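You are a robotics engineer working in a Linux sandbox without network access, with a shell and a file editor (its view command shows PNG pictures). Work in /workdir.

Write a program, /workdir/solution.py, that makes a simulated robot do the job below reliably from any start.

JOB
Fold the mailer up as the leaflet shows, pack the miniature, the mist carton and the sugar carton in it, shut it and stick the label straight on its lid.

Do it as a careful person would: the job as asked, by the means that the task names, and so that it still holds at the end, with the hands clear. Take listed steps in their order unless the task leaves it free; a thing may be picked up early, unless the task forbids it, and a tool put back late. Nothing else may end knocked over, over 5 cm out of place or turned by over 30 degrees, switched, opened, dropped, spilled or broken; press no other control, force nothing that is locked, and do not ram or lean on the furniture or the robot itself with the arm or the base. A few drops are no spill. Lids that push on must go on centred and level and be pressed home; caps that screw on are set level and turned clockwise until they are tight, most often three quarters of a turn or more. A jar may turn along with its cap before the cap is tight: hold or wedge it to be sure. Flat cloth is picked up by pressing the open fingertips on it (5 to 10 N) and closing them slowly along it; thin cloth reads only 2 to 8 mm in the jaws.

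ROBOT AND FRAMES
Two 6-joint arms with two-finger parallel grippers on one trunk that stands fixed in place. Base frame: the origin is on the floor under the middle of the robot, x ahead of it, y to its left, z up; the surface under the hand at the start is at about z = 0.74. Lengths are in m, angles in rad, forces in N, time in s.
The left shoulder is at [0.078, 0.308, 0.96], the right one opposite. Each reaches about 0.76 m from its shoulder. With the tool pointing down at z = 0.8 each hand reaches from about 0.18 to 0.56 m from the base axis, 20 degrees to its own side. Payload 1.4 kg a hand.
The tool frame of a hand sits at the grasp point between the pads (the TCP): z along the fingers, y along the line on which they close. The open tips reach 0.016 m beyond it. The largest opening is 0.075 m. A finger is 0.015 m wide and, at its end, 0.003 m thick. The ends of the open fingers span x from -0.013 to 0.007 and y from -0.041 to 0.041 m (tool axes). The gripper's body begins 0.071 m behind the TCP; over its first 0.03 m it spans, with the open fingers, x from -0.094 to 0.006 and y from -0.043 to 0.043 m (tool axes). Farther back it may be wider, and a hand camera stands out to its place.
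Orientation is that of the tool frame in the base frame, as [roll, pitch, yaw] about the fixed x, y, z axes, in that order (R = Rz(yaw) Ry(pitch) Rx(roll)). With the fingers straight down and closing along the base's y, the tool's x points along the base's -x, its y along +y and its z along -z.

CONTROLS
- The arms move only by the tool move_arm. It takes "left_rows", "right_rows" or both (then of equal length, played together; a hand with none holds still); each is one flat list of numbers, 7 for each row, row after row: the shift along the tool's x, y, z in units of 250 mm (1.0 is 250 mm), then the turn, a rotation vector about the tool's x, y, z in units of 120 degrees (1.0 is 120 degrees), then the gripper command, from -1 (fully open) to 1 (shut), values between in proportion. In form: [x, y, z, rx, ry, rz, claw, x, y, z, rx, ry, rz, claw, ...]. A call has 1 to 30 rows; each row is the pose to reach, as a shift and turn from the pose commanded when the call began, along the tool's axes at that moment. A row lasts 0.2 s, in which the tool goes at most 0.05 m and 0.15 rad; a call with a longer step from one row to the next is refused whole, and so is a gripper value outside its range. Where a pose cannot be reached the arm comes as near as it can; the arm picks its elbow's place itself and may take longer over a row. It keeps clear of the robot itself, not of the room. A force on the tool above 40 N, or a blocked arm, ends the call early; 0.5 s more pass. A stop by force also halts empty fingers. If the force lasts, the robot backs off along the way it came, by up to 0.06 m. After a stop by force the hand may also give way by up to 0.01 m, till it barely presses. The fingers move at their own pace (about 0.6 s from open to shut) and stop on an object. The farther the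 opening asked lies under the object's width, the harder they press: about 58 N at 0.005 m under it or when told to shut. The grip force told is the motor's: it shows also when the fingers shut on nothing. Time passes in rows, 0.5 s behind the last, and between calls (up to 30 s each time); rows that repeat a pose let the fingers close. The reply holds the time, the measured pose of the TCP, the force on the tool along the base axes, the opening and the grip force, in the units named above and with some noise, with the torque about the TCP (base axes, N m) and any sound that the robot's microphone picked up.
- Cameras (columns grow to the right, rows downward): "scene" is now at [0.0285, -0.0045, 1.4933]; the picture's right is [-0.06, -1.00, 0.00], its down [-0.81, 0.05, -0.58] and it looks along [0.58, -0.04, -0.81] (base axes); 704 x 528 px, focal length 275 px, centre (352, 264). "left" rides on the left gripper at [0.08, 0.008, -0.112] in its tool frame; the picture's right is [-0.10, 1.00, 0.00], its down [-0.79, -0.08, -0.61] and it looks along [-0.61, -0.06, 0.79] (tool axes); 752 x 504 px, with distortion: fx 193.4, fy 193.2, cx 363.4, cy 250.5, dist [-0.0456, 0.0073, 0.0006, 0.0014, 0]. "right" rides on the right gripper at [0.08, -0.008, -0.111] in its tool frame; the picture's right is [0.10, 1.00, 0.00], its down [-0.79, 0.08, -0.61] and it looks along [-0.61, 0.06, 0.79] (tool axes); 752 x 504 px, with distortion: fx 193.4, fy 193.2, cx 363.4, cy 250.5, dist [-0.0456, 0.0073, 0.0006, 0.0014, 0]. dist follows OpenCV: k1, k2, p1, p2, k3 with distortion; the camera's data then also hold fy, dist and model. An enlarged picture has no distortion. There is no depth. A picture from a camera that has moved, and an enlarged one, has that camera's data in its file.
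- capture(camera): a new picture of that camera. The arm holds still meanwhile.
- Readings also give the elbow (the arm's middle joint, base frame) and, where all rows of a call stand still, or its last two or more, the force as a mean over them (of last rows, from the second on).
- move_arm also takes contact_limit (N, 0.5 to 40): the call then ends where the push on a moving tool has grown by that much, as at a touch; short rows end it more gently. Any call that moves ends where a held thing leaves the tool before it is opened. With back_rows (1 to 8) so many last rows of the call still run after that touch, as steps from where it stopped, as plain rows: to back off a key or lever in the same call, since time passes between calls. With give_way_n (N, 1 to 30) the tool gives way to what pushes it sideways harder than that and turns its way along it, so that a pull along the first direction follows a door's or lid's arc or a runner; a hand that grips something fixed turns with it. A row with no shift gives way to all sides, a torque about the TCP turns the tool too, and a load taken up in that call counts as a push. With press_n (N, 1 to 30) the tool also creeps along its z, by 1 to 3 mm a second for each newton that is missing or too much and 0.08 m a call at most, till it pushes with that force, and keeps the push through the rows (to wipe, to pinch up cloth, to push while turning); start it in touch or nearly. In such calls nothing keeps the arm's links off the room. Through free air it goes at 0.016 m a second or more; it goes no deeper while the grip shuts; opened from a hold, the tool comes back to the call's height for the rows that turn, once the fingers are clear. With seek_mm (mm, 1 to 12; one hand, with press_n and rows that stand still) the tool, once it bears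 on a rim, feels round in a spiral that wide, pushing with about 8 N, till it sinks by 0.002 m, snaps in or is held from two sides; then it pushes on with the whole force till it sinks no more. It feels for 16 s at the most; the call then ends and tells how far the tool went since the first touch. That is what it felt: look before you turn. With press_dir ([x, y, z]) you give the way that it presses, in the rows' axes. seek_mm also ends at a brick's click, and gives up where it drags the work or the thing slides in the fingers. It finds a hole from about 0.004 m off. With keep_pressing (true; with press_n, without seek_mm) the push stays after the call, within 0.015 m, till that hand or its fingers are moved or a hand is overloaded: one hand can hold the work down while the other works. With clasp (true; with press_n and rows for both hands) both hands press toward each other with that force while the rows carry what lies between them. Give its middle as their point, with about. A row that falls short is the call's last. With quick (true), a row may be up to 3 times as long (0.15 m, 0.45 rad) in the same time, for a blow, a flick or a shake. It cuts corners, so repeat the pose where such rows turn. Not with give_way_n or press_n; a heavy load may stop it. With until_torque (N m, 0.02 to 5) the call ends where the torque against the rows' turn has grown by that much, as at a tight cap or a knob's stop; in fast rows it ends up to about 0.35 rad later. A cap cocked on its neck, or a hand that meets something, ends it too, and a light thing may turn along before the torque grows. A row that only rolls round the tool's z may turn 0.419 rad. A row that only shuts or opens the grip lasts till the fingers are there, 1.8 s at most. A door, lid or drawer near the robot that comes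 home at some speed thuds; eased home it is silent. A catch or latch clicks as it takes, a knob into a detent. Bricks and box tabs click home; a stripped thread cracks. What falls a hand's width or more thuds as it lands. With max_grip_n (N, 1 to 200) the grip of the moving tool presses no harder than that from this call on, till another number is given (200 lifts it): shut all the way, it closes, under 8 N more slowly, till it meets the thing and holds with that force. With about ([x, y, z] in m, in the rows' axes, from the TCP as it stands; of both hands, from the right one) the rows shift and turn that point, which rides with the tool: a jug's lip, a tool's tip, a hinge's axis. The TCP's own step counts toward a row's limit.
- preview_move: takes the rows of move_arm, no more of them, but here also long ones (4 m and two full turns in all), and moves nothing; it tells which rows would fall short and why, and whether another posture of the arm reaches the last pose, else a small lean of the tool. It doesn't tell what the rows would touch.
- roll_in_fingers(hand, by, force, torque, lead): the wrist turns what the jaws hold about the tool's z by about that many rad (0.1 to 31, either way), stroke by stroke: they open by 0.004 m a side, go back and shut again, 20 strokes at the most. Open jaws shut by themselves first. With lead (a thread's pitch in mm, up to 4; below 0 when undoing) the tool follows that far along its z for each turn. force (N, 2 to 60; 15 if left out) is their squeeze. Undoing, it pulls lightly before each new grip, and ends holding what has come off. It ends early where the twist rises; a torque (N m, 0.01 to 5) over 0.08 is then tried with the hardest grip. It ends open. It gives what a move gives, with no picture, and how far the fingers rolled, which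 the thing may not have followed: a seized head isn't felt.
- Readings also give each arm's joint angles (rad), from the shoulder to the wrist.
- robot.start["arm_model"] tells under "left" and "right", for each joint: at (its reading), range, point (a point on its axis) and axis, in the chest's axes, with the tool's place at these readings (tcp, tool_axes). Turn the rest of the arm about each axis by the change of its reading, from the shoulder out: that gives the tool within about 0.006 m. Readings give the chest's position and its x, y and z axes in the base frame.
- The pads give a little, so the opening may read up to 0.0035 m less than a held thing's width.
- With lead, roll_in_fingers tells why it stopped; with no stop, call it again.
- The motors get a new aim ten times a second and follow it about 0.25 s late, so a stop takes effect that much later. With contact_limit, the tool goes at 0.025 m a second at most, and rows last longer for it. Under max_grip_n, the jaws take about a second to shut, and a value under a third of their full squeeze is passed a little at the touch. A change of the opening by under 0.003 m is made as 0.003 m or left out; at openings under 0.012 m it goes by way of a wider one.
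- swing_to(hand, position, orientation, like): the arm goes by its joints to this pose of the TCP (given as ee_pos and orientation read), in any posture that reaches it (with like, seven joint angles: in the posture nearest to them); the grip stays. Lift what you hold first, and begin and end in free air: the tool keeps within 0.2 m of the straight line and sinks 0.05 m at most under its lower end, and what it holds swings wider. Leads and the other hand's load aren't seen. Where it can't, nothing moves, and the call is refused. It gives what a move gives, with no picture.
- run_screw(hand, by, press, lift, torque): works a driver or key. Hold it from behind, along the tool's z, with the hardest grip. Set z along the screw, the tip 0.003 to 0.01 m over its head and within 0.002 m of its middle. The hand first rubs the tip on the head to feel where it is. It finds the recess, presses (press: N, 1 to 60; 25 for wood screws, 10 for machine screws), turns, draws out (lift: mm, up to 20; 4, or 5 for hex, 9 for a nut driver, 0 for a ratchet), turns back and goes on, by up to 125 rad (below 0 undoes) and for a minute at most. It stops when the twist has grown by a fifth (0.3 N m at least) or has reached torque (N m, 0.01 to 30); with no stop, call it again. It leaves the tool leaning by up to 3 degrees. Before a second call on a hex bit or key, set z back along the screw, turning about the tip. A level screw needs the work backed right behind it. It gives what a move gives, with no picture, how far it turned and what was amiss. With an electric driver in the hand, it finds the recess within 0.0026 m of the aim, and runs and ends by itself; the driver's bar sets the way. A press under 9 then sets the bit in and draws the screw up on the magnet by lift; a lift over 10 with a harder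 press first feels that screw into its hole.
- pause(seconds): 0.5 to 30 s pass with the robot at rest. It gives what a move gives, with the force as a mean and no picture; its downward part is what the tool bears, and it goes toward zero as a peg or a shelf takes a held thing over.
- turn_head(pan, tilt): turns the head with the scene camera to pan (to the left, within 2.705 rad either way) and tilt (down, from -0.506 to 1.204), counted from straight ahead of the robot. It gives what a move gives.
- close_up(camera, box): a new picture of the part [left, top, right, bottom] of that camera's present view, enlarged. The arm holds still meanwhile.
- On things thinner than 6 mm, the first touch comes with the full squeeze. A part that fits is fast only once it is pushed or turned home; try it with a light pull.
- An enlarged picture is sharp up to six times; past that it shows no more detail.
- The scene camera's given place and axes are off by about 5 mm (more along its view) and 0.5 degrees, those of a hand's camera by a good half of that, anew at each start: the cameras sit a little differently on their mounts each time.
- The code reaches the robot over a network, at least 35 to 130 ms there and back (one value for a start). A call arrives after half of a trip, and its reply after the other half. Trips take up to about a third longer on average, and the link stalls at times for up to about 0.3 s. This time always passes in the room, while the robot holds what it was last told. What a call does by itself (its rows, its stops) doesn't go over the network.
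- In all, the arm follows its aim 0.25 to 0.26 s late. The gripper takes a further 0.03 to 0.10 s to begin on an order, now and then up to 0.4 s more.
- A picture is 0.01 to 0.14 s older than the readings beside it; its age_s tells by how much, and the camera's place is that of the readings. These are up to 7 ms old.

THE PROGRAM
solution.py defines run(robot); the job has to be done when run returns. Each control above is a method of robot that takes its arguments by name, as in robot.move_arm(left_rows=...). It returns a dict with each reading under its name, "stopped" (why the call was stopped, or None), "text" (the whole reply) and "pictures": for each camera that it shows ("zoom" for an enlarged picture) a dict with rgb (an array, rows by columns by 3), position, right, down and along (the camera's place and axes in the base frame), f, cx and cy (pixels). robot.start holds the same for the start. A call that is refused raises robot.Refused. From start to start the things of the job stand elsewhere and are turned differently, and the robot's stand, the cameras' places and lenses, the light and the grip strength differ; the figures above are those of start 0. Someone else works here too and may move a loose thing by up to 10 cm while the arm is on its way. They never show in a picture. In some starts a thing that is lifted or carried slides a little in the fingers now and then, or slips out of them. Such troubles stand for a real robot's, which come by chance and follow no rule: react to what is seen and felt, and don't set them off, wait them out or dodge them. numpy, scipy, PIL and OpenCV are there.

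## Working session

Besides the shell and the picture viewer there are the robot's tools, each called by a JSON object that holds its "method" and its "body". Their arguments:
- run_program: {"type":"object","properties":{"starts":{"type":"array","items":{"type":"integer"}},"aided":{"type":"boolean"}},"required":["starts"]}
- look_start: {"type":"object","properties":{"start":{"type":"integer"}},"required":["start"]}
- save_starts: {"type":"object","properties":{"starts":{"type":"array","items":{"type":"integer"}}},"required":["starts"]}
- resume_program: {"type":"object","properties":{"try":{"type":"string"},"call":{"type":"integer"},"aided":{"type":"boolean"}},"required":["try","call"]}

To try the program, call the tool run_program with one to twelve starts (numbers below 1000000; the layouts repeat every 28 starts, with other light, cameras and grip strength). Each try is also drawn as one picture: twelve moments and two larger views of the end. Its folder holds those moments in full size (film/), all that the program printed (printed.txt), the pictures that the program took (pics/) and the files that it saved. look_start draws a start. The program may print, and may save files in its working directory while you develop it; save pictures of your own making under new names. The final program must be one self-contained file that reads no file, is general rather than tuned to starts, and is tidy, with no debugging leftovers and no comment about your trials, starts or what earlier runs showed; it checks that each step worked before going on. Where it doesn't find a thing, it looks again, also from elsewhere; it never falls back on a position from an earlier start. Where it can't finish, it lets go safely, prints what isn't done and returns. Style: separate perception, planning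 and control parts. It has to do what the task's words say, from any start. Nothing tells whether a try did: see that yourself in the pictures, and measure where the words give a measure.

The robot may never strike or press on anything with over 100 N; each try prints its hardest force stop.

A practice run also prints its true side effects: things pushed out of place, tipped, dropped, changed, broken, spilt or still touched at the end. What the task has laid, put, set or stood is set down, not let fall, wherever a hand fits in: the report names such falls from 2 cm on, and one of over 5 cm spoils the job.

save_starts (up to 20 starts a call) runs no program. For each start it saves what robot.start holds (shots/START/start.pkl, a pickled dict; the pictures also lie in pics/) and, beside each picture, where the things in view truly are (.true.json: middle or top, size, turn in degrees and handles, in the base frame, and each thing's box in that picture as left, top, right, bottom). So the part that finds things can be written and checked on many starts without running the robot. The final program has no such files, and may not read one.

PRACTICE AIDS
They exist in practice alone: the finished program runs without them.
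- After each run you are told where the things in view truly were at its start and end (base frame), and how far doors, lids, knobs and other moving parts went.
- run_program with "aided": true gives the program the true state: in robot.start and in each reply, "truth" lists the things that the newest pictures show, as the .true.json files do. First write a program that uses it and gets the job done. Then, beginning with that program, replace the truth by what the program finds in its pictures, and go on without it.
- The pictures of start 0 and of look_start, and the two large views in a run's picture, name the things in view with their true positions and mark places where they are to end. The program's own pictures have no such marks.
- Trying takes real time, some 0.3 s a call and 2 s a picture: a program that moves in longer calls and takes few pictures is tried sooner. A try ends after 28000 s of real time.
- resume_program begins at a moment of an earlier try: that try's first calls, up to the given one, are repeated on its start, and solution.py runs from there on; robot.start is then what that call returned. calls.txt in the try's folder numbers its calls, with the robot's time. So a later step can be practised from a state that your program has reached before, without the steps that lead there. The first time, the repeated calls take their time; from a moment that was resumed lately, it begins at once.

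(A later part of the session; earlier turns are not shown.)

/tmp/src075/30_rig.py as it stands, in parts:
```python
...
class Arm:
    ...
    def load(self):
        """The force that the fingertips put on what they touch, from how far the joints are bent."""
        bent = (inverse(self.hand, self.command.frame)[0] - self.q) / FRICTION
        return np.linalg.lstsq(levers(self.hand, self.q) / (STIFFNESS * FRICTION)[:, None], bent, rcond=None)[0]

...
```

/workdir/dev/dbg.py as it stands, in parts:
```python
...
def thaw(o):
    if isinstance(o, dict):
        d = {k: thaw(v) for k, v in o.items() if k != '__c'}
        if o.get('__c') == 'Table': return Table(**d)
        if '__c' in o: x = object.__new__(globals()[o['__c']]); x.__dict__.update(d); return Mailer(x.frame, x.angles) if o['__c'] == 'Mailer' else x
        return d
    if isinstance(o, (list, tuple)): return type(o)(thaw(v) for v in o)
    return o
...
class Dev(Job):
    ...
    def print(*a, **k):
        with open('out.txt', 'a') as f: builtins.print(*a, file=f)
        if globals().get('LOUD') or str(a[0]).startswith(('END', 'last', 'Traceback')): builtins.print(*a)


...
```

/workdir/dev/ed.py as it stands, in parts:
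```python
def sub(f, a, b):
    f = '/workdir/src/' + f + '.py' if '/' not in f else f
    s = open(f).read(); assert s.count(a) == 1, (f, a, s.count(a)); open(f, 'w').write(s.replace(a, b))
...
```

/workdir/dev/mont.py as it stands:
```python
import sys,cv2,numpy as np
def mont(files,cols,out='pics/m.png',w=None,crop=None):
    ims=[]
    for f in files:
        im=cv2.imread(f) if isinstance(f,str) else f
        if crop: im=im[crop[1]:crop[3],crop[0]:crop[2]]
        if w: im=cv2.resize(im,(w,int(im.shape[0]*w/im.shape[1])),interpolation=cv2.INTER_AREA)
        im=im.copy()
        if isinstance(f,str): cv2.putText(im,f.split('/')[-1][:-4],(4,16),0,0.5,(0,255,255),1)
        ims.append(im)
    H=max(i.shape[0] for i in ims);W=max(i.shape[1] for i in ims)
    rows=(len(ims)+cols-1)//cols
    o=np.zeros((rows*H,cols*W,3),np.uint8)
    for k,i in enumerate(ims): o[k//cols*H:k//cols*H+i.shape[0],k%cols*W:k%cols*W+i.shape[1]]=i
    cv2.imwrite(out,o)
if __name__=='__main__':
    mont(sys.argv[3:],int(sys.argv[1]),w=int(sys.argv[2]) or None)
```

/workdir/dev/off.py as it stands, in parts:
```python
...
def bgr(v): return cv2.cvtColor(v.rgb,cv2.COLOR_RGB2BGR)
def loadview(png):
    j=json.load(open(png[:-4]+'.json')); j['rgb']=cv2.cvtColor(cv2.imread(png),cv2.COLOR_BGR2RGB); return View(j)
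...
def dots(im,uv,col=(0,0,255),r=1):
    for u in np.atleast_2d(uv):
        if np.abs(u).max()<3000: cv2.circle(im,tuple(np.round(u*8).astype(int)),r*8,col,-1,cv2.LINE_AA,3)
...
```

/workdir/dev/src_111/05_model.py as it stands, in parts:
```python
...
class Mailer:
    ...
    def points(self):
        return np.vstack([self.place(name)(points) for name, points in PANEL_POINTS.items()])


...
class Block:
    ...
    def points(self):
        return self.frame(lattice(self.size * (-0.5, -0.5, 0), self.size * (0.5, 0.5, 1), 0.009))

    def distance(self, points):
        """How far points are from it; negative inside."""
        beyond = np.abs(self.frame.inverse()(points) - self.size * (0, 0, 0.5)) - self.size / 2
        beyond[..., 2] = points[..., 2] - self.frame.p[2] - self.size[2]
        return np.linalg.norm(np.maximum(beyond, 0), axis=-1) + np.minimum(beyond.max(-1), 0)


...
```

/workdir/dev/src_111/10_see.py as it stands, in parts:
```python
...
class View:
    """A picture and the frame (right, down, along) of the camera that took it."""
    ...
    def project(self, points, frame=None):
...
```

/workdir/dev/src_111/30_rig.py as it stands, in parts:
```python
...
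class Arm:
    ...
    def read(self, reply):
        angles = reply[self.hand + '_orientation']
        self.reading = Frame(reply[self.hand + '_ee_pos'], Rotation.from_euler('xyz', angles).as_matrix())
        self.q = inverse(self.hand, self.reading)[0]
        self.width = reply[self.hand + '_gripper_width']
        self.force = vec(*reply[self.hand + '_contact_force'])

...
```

View /workdir/pics/m.png

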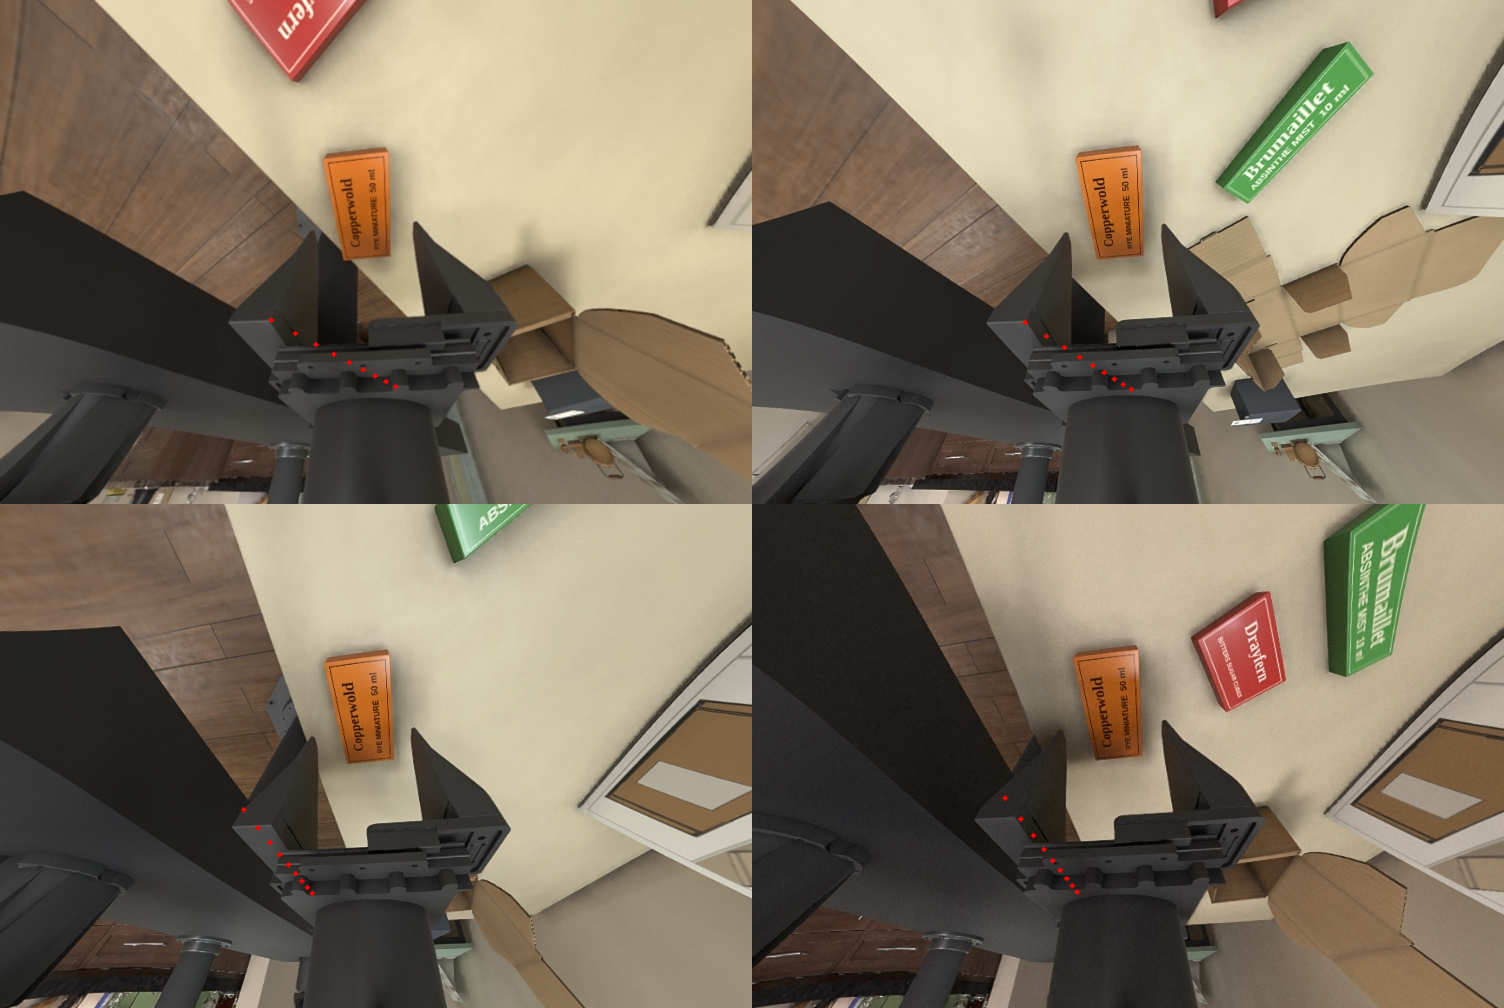

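```bash
cd /workdir && cat > /tmp/b.py <<'E'
exec(open('/workdir/dev/off.py').read())
best=[]
for f in glob.glob('/workdir/runs/11[01]_start*/pics/*_left.json')+glob.glob('/workdir/runs/11[01]_start*/pics/*_right.json'):
    j=json.load(open(f)); j['rgb']=np.zeros((504,752,3),np.uint8); v=View(j); p=v.frame.p
    P=np.array([[x,y,z] for x in (0.0,0.09) for y in (-0.08,0.08) for z in (0.3,0.5,0.6,0.7)])
    uv=v.project(P); depth=(P-p)@v.frame.R[:,2]
    ok=(depth>0.05)&(uv[:,0]>10)&(uv[:,0]<740)&(uv[:,1]>10)&(uv[:,1]<495)&~((uv[:,0]>220)&(uv[:,0]<520)&(uv[:,1]>220))
    s=(0.145-p[0])/(P[:,0]-p[0]); z=p[2]+s*(P[:,2]-p[2]); ok&=z<0.8
    s=(0.74-p[2])/(P[:,2]-p[2]); x=p[0]+s*(P[:,0]-p[0]); ok&=x<0.2
    best.append((ok.sum(),f[:-5]+'.png',p.round(2)))
best.sort(key=lambda b:-b[0])
ims=[]
for b in best[:8:2]:
    print(b); v=loadview(b[1]); im=(255*(bgr(v)/255.)**0.5).astype(np.uint8)
    for x,y,c in ((0.09,0.09,(0,0,255)),(0.09,-0.09,(0,255,0)),(-0.09,0.09,(255,0,0)),(-0.09,-0.09,(255,255,0))):
        dots(im,v.project(np.array([[x,y,z] for z in np.arange(0,0.8,0.05)])),c,r=1)
    ims.append(im)
cv2.imwrite('/workdir/pics/m.png',np.vstack([np.hstack(ims[:2]),np.hstack(ims[2:])]))
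E
python3 /tmp/b.py
```

```text
(np.int64(12), '/workdir/runs/111_start459/pics/037_left.png', array([0.29, 0.1 , 0.98]))
(np.int64(12), '/workdir/runs/110_start437/pics/037_left.png', array([0.29, 0.09, 0.99]))
(np.int64(12), '/workdir/runs/110_start436/pics/037_left.png', array([0.3 , 0.1 , 0.99]))
(np.int64(12), '/workdir/runs/111_start471/pics/075_right.png', array([ 0.31, -0.19,  0.99]))
```

View /workdir/pics/m.png

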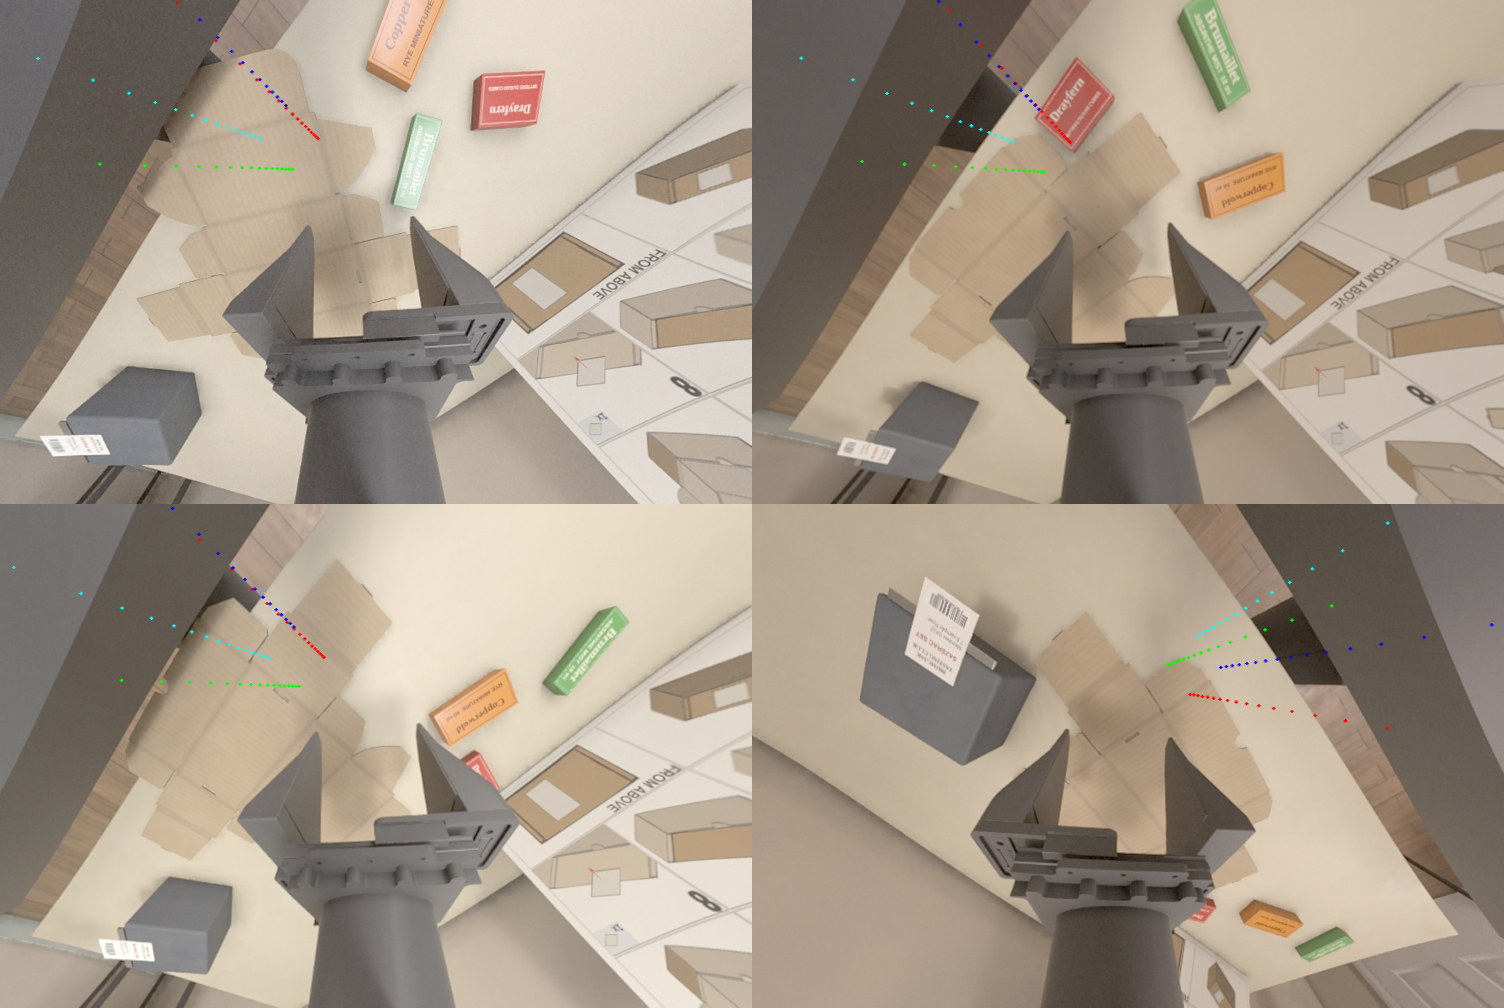

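```bash
cd /workdir && cat > /tmp/b.py <<'E'
exec(open('/workdir/dev/off.py').read())
ims=[]
for f,box in (('/workdir/runs/110_start437/pics/037_left.png',(150,20,330,180)),('/workdir/runs/111_start471/pics/075_right.png',(450,60,630,220))):
    v=loadview(f); im=(255*(bgr(v)/255.)**0.4).astype(np.uint8)
    im=cv2.resize(im[box[1]:box[3],box[0]:box[2]],None,fx=4,fy=4,interpolation=cv2.INTER_CUBIC)
    for x,y,c in ((0.06,0.06,(0,0,255)),(0.06,-0.06,(0,255,0)),(-0.06,0.06,(255,0,0)),(-0.06,-0.06,(255,255,0))):
        dots(im,(v.project(np.array([[x,y,z] for z in np.arange(0,0.8,0.02)]))-box[:2])*4,c,r=1)
    ims.append(im)
cv2.imwrite('/workdir/pics/m.png',np.hstack(ims))
E
python3 /tmp/b.py
```

```text
(no output)
```

View /workdir/pics/m.png

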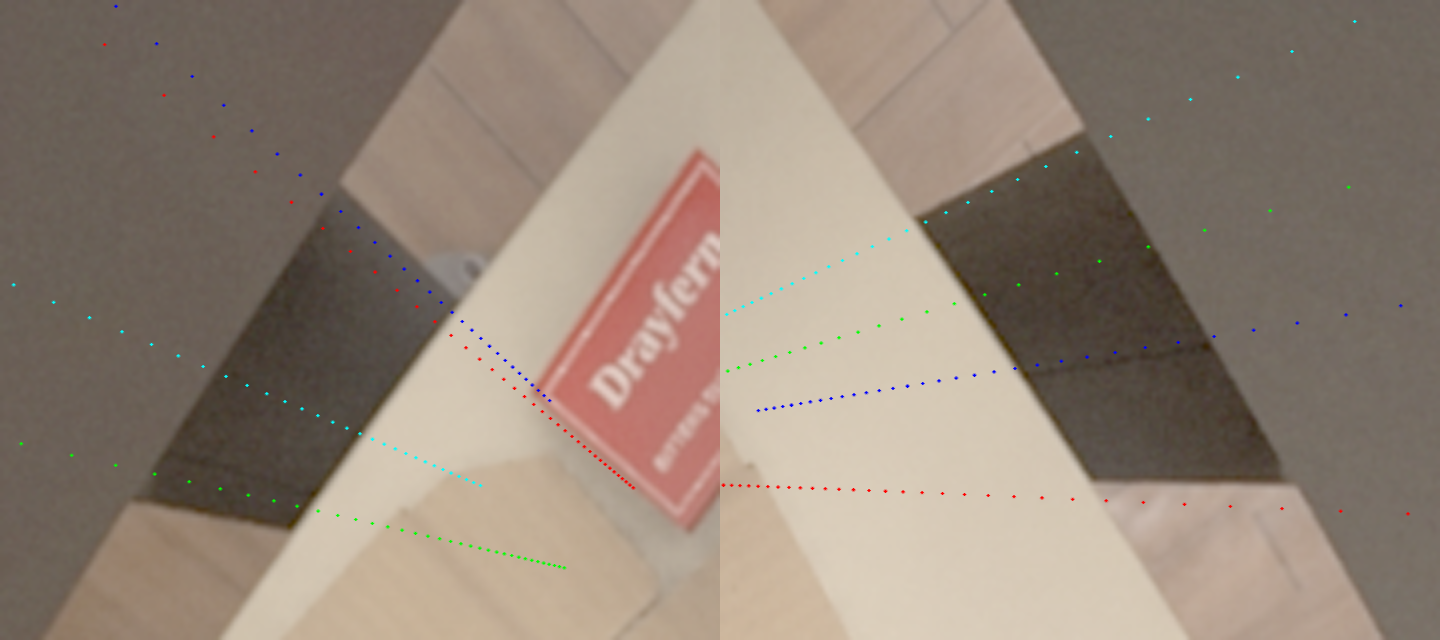

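```bash
cd /workdir && grep -n "^class Table" -A42 src/05_model.py; cat dev/mc.py; cat dev/mc.sh dev/mcs.sh
```

```text
126:class Table:
127-    """The table's front and left edges, and what stands on it: the feeder, and the leaflet or the wall behind."""
128-
129-    CELL = 0.005
130-    AHEAD, ACROSS = np.arange(0.1, 1.0, CELL), np.arange(-0.75, 0.75, CELL)
131-
132-    def __init__(self, front, left, far, feeder):
133-        self.front, self.left, self.feeder = front, left, feeder
134-        self.far = far  # DEV
135-        free = self.AHEAD[:, None] < np.interp(np.minimum(self.ACROSS, left - 0.02), self.ACROSS, far)
136-        self.room = self.CELL * (distance_transform_edt(free) - distance_transform_edt(~free))
137-
138-    def inside(self, points):
139-        """How far points lie inside the edges."""
140-        return np.minimum(points[..., 0] - self.front, self.left - points[..., 1])
141-
142-    def clearance(self, points):
143-        """How far points are from what stands on the table; the leaflet leans back."""
144-        x, y, z = np.reshape(points, (-1, 3)).T
145-        cells = np.array([x - 0.15 * (z - TABLE) - self.AHEAD[0], y - self.ACROSS[0]]) / self.CELL
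146-        behind = map_coordinates(self.room, cells, order=1, mode='nearest').reshape(points.shape[:-1])
147-        return np.minimum(behind, self.feeder.distance(points))
148-
149-
150-# Height over the fingertip, the finger's two edges (tool x) and its thickness there, in mm.
151-FINGER = np.array([(0, -6, 4, 2.5), (4, -11, 6, 3), (16, -22, 6, 4.5), (28, -34, 6, 6), (48, -58, 6, 14), (60, -78, 6, 19),
152-                   (68, -98, 6, 22), (86, -98, 6, 22)]) / 1000
153-
154-
155-@lru_cache(maxsize=None)
156-def hand_pieces(half_opening):
157-    """Points on the fingers, the body, the motor, the camera and its stalk in the tool's frame (opening in mm)."""
158-    finger = []
159-    for up in np.r_[0:0.03:0.005, 0.03:0.087:0.008]:
160-        a, b, thick = (np.interp(up, FINGER[:, 0], FINGER[:, k]) for k in (1, 2, 3))
161-        finger += [(x, half_opening / 1000 + t, TIP - up) for x in np.linspace(a, b, 2 + int((b - a) / 0.014)) for t in (0, thick)]
162-    motor = [(-0.044 + 0.03 * cos(a), 0.03 * sin(a), z) for a in range(0, 360, 45) for z in np.arange(-0.2, -0.095, 0.02)]
163-    return [np.array(finger), finger * vec(1, -1, 1), lattice(mm(-94, -43, -100), mm(6, 43, -71), 0.018), np.array(motor),
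164-            lattice(mm(62, -26, -140), mm(104, 26, -100), 0.02), lattice(mm(-15, -8, -140), mm(75, 8, -125), 0.02)]
165-
166-
167-@lru_cache(maxsize=None)
168-def hand_hull(half_opening):
"""Monte Carlo of the planner: mc.py first last [v]"""
import os; os.environ['OMP_NUM_THREADS']=os.environ['OPENBLAS_NUM_THREADS']='1'
SRC=os.environ.get('SRC','/workdir/src')
_t=open('/workdir/dev/off.py').read().replace('/workdir/src',SRC); exec(_t)
exec(open('/workdir/dev/dry.py').read().split('\n',1)[1].split('def drag_carton')[0])
import io,contextlib
cv2.setNumThreads(1)
exec('LAY='+open('/workdir/dev/census.py').read().split('LAY=',1)[1].split('def base')[0])
def fits(j,c,name,gap):
    pts=np.vstack([j.box.points]+[o.points for n,o in j.cartons.items() if n!=name]); pts=pts[pts[:,2]<TABLE+0.03]
    return c.distance(pts*(1,1,0)+TABLE*UP).min()>gap and j.table.inside(c.corners).min()>-0.015 and j.table.clearance(c.corners).min()>0.012
def where(): return [f'{f.name}:{f.lineno}' for f in traceback.extract_stack() if '/4' in f.filename]
class World(Fake):
    def preview_move(s,**k):
        for h in HANDS:
            if h+'_rows' in k:
                for i,r in enumerate(np.reshape(k[h+'_rows'],(-1,7))):
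                    F=s.F[h]@Frame(r[:3]*.25,rotv(r[3:6]*np.radians(120)))
                    if F.p[0]<0.36 and body_room(s.zero,F,s.w[h])<s.margin: return {'text':f'{h} hand would fall short: row {i+1} body'}
        return {'text':''}
    def move_arm(s,**k):
        r=Fake.move_arm(s,**k); j=s.j
        P={h:np.vstack(j.models[h].parts(j.rig.arms[h].goal,s.w[h])[1:]) for h in HANDS}
        for h in HANDS:
            if h+'_rows' in k:
                if j.table.clearance(P[h]).min()<-0.001 and j.step!=14: j.warn.add(f'hit{j.step}'); print('   HIT',h,where(),round(j.table.clearance(P[h]).min(),3),P[h][j.table.clearance(P[h]).argmin()],[round(float(j.table.clearance(p).min()),3) for p in j.models[h].parts(j.rig.arms[h].goal,s.w[h])])
                for n,c in j.cartons.items():
                    if n!=j.busy and c.distance(P[h]).min()<-0.002: j.warn.add(f'knock{j.step}'); print('   KNOCK',n,h,where(),round(c.distance(P[h]).min(),3),P[h][c.distance(P[h]).argmin()],c.distance(P[h]).argmin())
        return r
class MC(Dry):
    busy=None
    def note(s,t,*h):
        if h: return
        if t and t.startswith(('slid','drawn')):
            s.box=Mailer(s.box.frame@flat(*s.rng.normal(0,([.007,.005,2.5] if int(t.split()[1].split('/')[0])>6 else [.005,.005,1.5]) if t[0]=='s' else [.003,.003,1.5]),0),s.box.angles); s.slides+=1
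            for n,c in s.cartons.items():
                if c.distance(s.box.points).min()<-0.002: s.warn.add(f'shove{s.step}')
        if t and t.startswith('aside'): s.asides+=1
        Dry.note(s,t,*h)
    def begin(s,k):
        if k!=s.step and k: s.box=Mailer(s.box.frame@flat(*s.rng.normal(0,[.003,.003,2] if k not in (8,9,10) else [0,0,0]),0),s.box.angles)
        s.step=k
    def locate(s,n): s.busy=s.busy if n in s.cartons and s.dragging else n; return s.cartons[n]
    dragging=False
    def disturb(s,n):
        if n==s.victim:
            s.victim=None; c=s.cartons[n]
            for _ in range(50):
                a=s.rng.uniform(0,360); d=Block(Frame(s.rng.uniform(.05,.1)*vec(cos(a),sin(a),0))@c.frame@Frame(R=rz(s.rng.uniform(-20,20))),c.size)
                if fits(s,d,n,0.004): s.cartons[n]=d; print('DISTURB',n,d.frame.p,round(d.frame.yaw)); return True
    def locate_from_hand(s,n,hand):
        s.busy=n
        if not s.disturb(n): s.rig.robot.r.block=s.cartons[n].size[1]
        return s.cartons[n]
def choose_drag(*a,real=choose_drag):
    global LAST; LAST=real(*a); return LAST
def drag_carton(job,name,real=drag_carton):
    c=job.cartons[name]; job.busy=name; job.dragging=True
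    try: real(job,name)
    finally: job.dragging=False
    job.drags+=1; print('drag',name,LAST[0] if len(LAST)>2 else '',LAST[-1],LAST[-2].frame.R[:,2].round(2))
    if not job.disturb(name):
        job.cartons[name]=d=Block(Frame(LAST[-1]*job.rng.uniform(.75,1))@c.frame@Frame(R=rz(job.rng.normal(0,8))),c.size)
        for _ in range(40):
            if d.distance(job.box.points).min()>0: break
            job.box=Mailer(Frame(0.004*unit(LAST[-1]))@job.box.frame,job.box.angles); job.warn.add('pushed')
Hand.lag=np.zeros(3); Hand.empty=False
lies_in=front_shows=lid_is_down=lambda *a:True
label_offset=lambda *a:Frame()
Rig.settle=lambda *a,**k:None
def _done(self,job):
    ok=job.laid==self.carton; job.laid=None
    if ok: job.packed.append(self.carton)
    job.stand_back(); return ok
Packing.done=_done
def _do(self,job,do=Step.do): job.did=False; do(self,job); job.did=self
def _sdone(self,job):
    if job.did is self: job.box=job.box.folded(**self.usual); return True
    job.box=Mailer(job.box.frame,job.shapes[job.step].angles); job.recognised=True; return False
Step.do=_do; Step.done=Shutting.done=_sdone
Labelling.done=lambda self,job: job.laid=='label'
def _init(self,*a):
    Exception.__init__(self,*a)
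    if os.environ.get('TB'): print('   AT',where())
Trouble.__init__=_init
class _E:
    def misfit(s,c): return 0
Rig.hand_view=lambda s,h:(None,Frame())
sight_blank=lambda *a:_E()
def _refit(s,sights): s.count=len(sights)
Arm.refit=_refit
def make(seed):
    rng=np.random.default_rng(seed); np.random.seed(seed); U=rng.uniform
    w=World(); w.zero=ArmModel('left'); w.margin=U(-0.004,0.009); j=MC(w); w.j=j; j.rng=rng; j.warn=set(); j.slides=j.asides=j.drags=0; j.did=None
    layout(j,seed,rng)
    j.victim=list(CARTONS)[rng.integers(3)] if U()<.7 else None
    j.tilt,j.skew=max(product((40,33,26),(22,11,0)),key=lambda way:min(0.5,*(ease(j.models['right'],aim,j.label,None) for aim in label_stroke(*way))))
    j.shapes=[Mailer(Frame())]
    for st in STEPS: j.shapes.append(j.shapes[-1].folded(**st.usual))
    return j
def one(seed,verbose=False):
    buf=io.StringIO(); t=time.process_time(); end='ok'
    with contextlib.redirect_stdout(sys.stdout if verbose else buf):
        j=make(seed); f=lambda F:f'{F.p[0]:.2f},{F.p[1]:.2f},{F.yaw:.0f}'
        print('front %.2f left %.2f'%(j.table.front,j.table.left),np.interp([-.1,0,.1,.2,.4],j.table.ACROSS,j.table.far).round(2),'box',f(j.box.frame),'label',f(j.label),*[f(c.frame) for c in j.cartons.values()],'margin %.3f'%j.rig.robot.r.margin)
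        try:
            for h in j.hands:
                j.calibrate(h.within(Frame()))
                if h.arm.count<6: j.warn.add(f'stations{h.arm.count}')
            j.work()
        except Trouble as e: end=f'FAIL@{j.step} {e}'
        except Exception: end='CRASH '+traceback.format_exc()[-300:].replace('\n','|')
    tr=[l.split(': ',1)[1][:45] for l in buf.getvalue().split('\n') if ': ' in l and not l.startswith(' ')]
    print(seed,end[:330 if end[0]=='C' else 70],f's{j.slides} a{j.asides} d{j.drags} cpu{time.process_time()-t:.0f}',*sorted(j.warn),*(f'[{x}]x{tr.count(x)}' for x in dict.fromkeys(tr)),flush=True); return j
if __name__=='__main__':
    a=sys.argv[1:]
    if a[0]=='v': [one(int(s),True) for s in a[1:]]
    elif a[0]=='l': [one(int(s)) for s in a[1:]]
    else: [one(s) for s in range(*map(int,a))]
# mc.sh first last
cd /workdir; A=$1; B=$2; M=$(( (A+B)/2 ))
timeout 570 python3 dev/mc.py $A $M > /tmp/mc0.txt 2>&1 & timeout 570 python3 dev/mc.py $M $B > /tmp/mc1.txt 2>&1; wait
sh dev/mcs.sh
cat /tmp/mc0.txt /tmp/mc1.txt > /tmp/mc.txt; echo "$(grep -c ' ok ' /tmp/mc.txt) ok of $(wc -l < /tmp/mc.txt)"
grep -vE "ok s([0-9]|1[0-2]) a[0-4] d[0-3] cpu[0-9]+$" /tmp/mc.txt | sed 's/the step "[^"]*" does not succeed//; s/the //g; s/ carton//g; s/ cpu[0-9]*//' | cut -c1-150 | head -${1:-40}
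```

```bash
cd /workdir && cat dev/ms.py; cat > /tmp/c.py <<'E'
import os
SRC=os.environ.get('SRC','/workdir/src')
exec(open('/workdir/dev/off.py').read().replace('/workdir/src',SRC))
for r in sorted(glob.glob('/workdir/runs/1[01][019]_start*')):
    name=os.path.basename(r)
    try: Lg=[e for e in pickle.load(open(r+'/log0000.pkl','rb'))]
    except Exception: continue
    out=[]
    for e in Lg:
        b=thaw(e['true'])
        if b is None or e['step']>0: continue
        P=np.vstack([b.points,b.corners]); s=f'{b.frame.yaw:.0f}:{np.hypot(P[:,0],P[:,1]).min():.3f}'
        if not out or out[-1]!=s: out.append(s)
    print(name,int(name.split('start')[1])%28,*out[:8])
E
python3 /tmp/c.py
```

```text
"""slides only: ms.py first last"""
exec(open('/workdir/dev/mc.py').read().split("if __name__")[0])
def slide_grip(o,t,path,real=slide_grip):
    r=real(o,t,path)
    if r:
        pts=Mailer(Frame(),J.box.angles).points; P=path[:r[1]]
        room=J.table.clearance(P(pts)).min(1); c=P(Mailer(Frame(),J.box.angles).corners)
        trav=np.r_[0,np.cumsum(np.linalg.norm(np.diff(c,axis=0),axis=-1).max(1))]
        J.rub.append((round(1000*(room-0.08*trav).min()),round(1000*room.min())))
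    return r
def go(seed):
    global J
    buf=io.StringIO(); t=time.process_time(); end='ok'
    with contextlib.redirect_stdout(buf):
        J=j=make(seed); j.rub=[]; j.step=0; y0=j.box.frame.yaw
        j.rig.move(0.2, **{hand: [parked(model)] for hand, model in j.models.items()})
        f=f'/tmp/dem{seed}.pkl'
        if os.path.exists(f):
            C=pickle.load(open(f,'rb')); real=Demands.cost; Demands.cost=lambda s,fr:C.pop(0)
            demands=[Rehearsal(j,st,sh).demands for st,sh in zip(STEPS,j.shapes)]; Demands.cost=real
        else:
            demands=[Rehearsal(j,st,sh).demands for st,sh in zip(STEPS,j.shapes)]; pickle.dump([d.costs for d in demands],open(f,'wb'))
        try: j.make_room(demands,1.)
        except Trouble as e: end=f'FAIL {e}'
    F=j.box.frame; tr=[l.split(': ',1)[1][:30] for l in buf.getvalue().split('\n') if ': ' in l and not l.startswith(' ')]
    print(seed,end[:40],f'y{y0:.0f} s{j.slides} a{j.asides} d{j.drags} c{demands[0].cost(Frame([F.p],[F.R]))[0]-demands[0].costs.min():.1f} cpu{time.process_time()-t:.0f}','rub',*min(j.rub or [(99,99)]),*sorted(j.warn),*(f'[{x}]x{tr.count(x)}' for x in dict.fromkeys(tr)),flush=True)
for s in range(*map(int,sys.argv[1:])): go(s)
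100_start312 4 -96:0.310
101_start312 4 -96:0.310
109_start154 14 -101:0.279 -93:0.299
109_start312 4 -96:0.310 -91:0.314
109_start405 13 136:0.324 159:0.252 -148:0.230 -96:0.307 -92:0.306
109_start409 17 -95:0.176 -100:0.189 -85:0.243 -81:0.239
109_start412 20 141:0.302 -171:0.246 -114:0.302 -95:0.297 -91:0.292
109_start417 25 -37:0.283 -79:0.293 -95:0.288
109_start428 8 -113:0.257 -93:0.271 -91:0.268
109_start429 9 -96:0.302 -83:0.282
109_start430 10 -78:0.315 -89:0.306
109_start432 12 -157:0.219 -95:0.304
109_start434 14 -101:0.271 -94:0.287 -92:0.290
109_start435 15 -80:0.339 -80:0.285
110_start154 14 -101:0.279 -93:0.299
110_start312 4 -96:0.310 -91:0.313
110_start409 17 -95:0.176 -100:0.189 -85:0.240 -81:0.240
110_start417 25 -37:0.283 -79:0.292 -96:0.286
110_start436 16 -89:0.133 -95:0.224
110_start437 17 -95:0.186 -99:0.197 -98:0.196 -85:0.254 -81:0.253
110_start438 18 -91:0.275 -91:0.314
110_start439 19 -133:0.306 -99:0.304 -91:0.294
110_start440 20 142:0.313 -155:0.288 -106:0.310 -92:0.293
110_start441 21 -60:0.245
110_start442 22 -76:0.317 -81:0.267 -81:0.259 -81:0.258
110_start443 23 -98:0.248 -73:0.152 -65:0.162
111_start417 25 -37:0.283 -80:0.292 -96:0.286
111_start443 23 -98:0.248 -85:0.172 -71:0.147 -64:0.171 -62:0.190
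111_start444 24 -113:0.318 -94:0.307 -90:0.302
111_start445 25 -37:0.291 -81:0.297 -96:0.298
111_start446 26 -110:0.309 -92:0.292 -92:0.291
111_start447 27 -104:0.331 -86:0.288 -82:0.281
111_start454 6 -79:0.278
111_start455 7 -82:0.243 -89:0.288
111_start457 9 -96:0.309 -83:0.292
111_start459 11 57:0.109 86:0.094 91:0.092 91:0.095 128:0.137 164:0.090 -130:0.202 -89:0.254
111_start471 23 -98:0.255 -91:0.234
111_start499 23 -99:0.251 -93:0.237 -91:0.231
```

```bash
cd /workdir && cat dev/ed.py; cat > /tmp/e.py <<'E'
exec(open('/workdir/dev/ed.py').read())
sub('05_model','''    CELL = 0.005
''','''    CELL = 0.005
    COLUMN = 0.092   # the radius of the robot's stand, which a blank that overhangs the table can meet
''')
sub('05_model','''"""How far points are from what stands on the table; the leaflet leans back."""''','''"""How far points are from what stands on the table, and from the robot's stand; the leaflet leans back."""''')
sub('05_model','''        return np.minimum(behind, self.feeder.distance(points))''','''        return np.min([behind, self.feeder.distance(points), np.hypot(points[..., 0], points[..., 1]) - self.COLUMN], 0)''')
E
python3 /tmp/e.py; rm -f /tmp/dem*.pkl; sed -i 's/^for s in range(\*map(int,sys.argv\[1:\])): go(s)/for s in range(*map(int,sys.argv[1:])): go(s)/' dev/ms.py; (timeout 500 python3 dev/ms.py 11 200 28 > /tmp/m0.txt 2>&1 & timeout 500 python3 dev/ms.py 207 400 28 > /tmp/m1.txt 2>&1; wait); cat /tmp/m0.txt /tmp/m1.txt | cut -c1-200
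```

```text
def sub(f, a, b):
    f = '/workdir/src/' + f + '.py' if '/' not in f else f
    s = open(f).read(); assert s.count(a) == 1, (f, a, s.count(a)); open(f, 'w').write(s.replace(a, b))
def between(f, a, b, new):
    f = '/workdir/src/' + f + '.py' if '/' not in f else f
    s = open(f).read(); i = s.index(a); k = s.index(b, i) if b else len(s); open(f, 'w').write(s[:i] + new + s[k:])
11 ok y57 s2 a1 d0 c0.2 cpu10 rub 9 27
39 ok y57 s2 a1 d1 c0.4 cpu13 rub 12 34
67 ok y57 s2 a1 d0 c0.4 cpu10 rub 11 33
95 ok y57 s2 a1 d0 c0.5 cpu10 rub 10 34
123 ok y57 s2 a1 d0 c0.4 cpu10 rub 6 27
151 ok y57 s2 a1 d0 c0.1 cpu10 rub 8 26
179 ok y57 s2 a1 d0 c0.1 cpu10 rub 8 27
207 ok y57 s2 a1 d0 c0.2 cpu10 rub 6 27
235 ok y57 s2 a1 d0 c0.1 cpu10 rub 9 27
263 ok y57 s3 a1 d0 c0.1 cpu11 rub 16 16
291 ok y57 s2 a1 d0 c0.1 cpu10 rub 7 28
319 ok y57 s2 a1 d0 c0.1 cpu10 rub 8 27
347 ok y57 s2 a1 d0 c0.5 cpu11 rub 7 27
375 ok y57 s2 a1 d0 c0.1 cpu11 rub 6 25
```

```bash
cd /workdir; sh dev/mc.sh 2000 2040; python3 dev/final.py; cp solution.py dev/sol_112.py; sed -n 1,40p solution.py; grep -n -i "dev\b\|debug\|trial\|start [0-9]\|run [0-9]\|pickle\|open(" solution.py | head
```

```text
40 ok of 40
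2008 ok s10 a3 d0 [ear slips in jaws]x1
2038 ok s15 a2 d1
2039 ok s23 a3 d0
unused local holds ['width']
unused local follow ['speed', 'most']
unused local lies_flat ['panel']
unused local label_offset ['expected']
2620 lines; longest 149
"""Fold a roll-end mailer, pack three cartons in it, shut it and label it."""
import re
from contextlib import suppress
from functools import lru_cache
from itertools import cycle, product

import cv2
import numpy as np
from scipy.ndimage import binary_fill_holes, distance_transform_edt, grey_closing, map_coordinates
from scipy.optimize import least_squares, minimize
from scipy.spatial import ConvexHull, cKDTree
from scipy.spatial.transform import Rotation

# ----------------------------------------------------------------------------------------------
# Geometry
# ----------------------------------------------------------------------------------------------

HANDS = ('left', 'right')
SIDE = {'left': 1., 'right': -1.}
TABLE, CARD = 0.74, 0.003
OUT, BACK, UP = np.eye(3)


class Trouble(Exception):
    """A step could not be done."""


def vec(*values):
    return np.array(values, float)


def mm(*values):
    return np.array(values, float) / 1000


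def unit(v):
    return np.asarray(v, float) / np.linalg.norm(v)


def sin(degrees):
306:    def stands_open(self):
756:            trial = score(x + move)
757:            x, best, idle = (x + move, trial, 0) if trial > best else (x, best, idle + 1)
```

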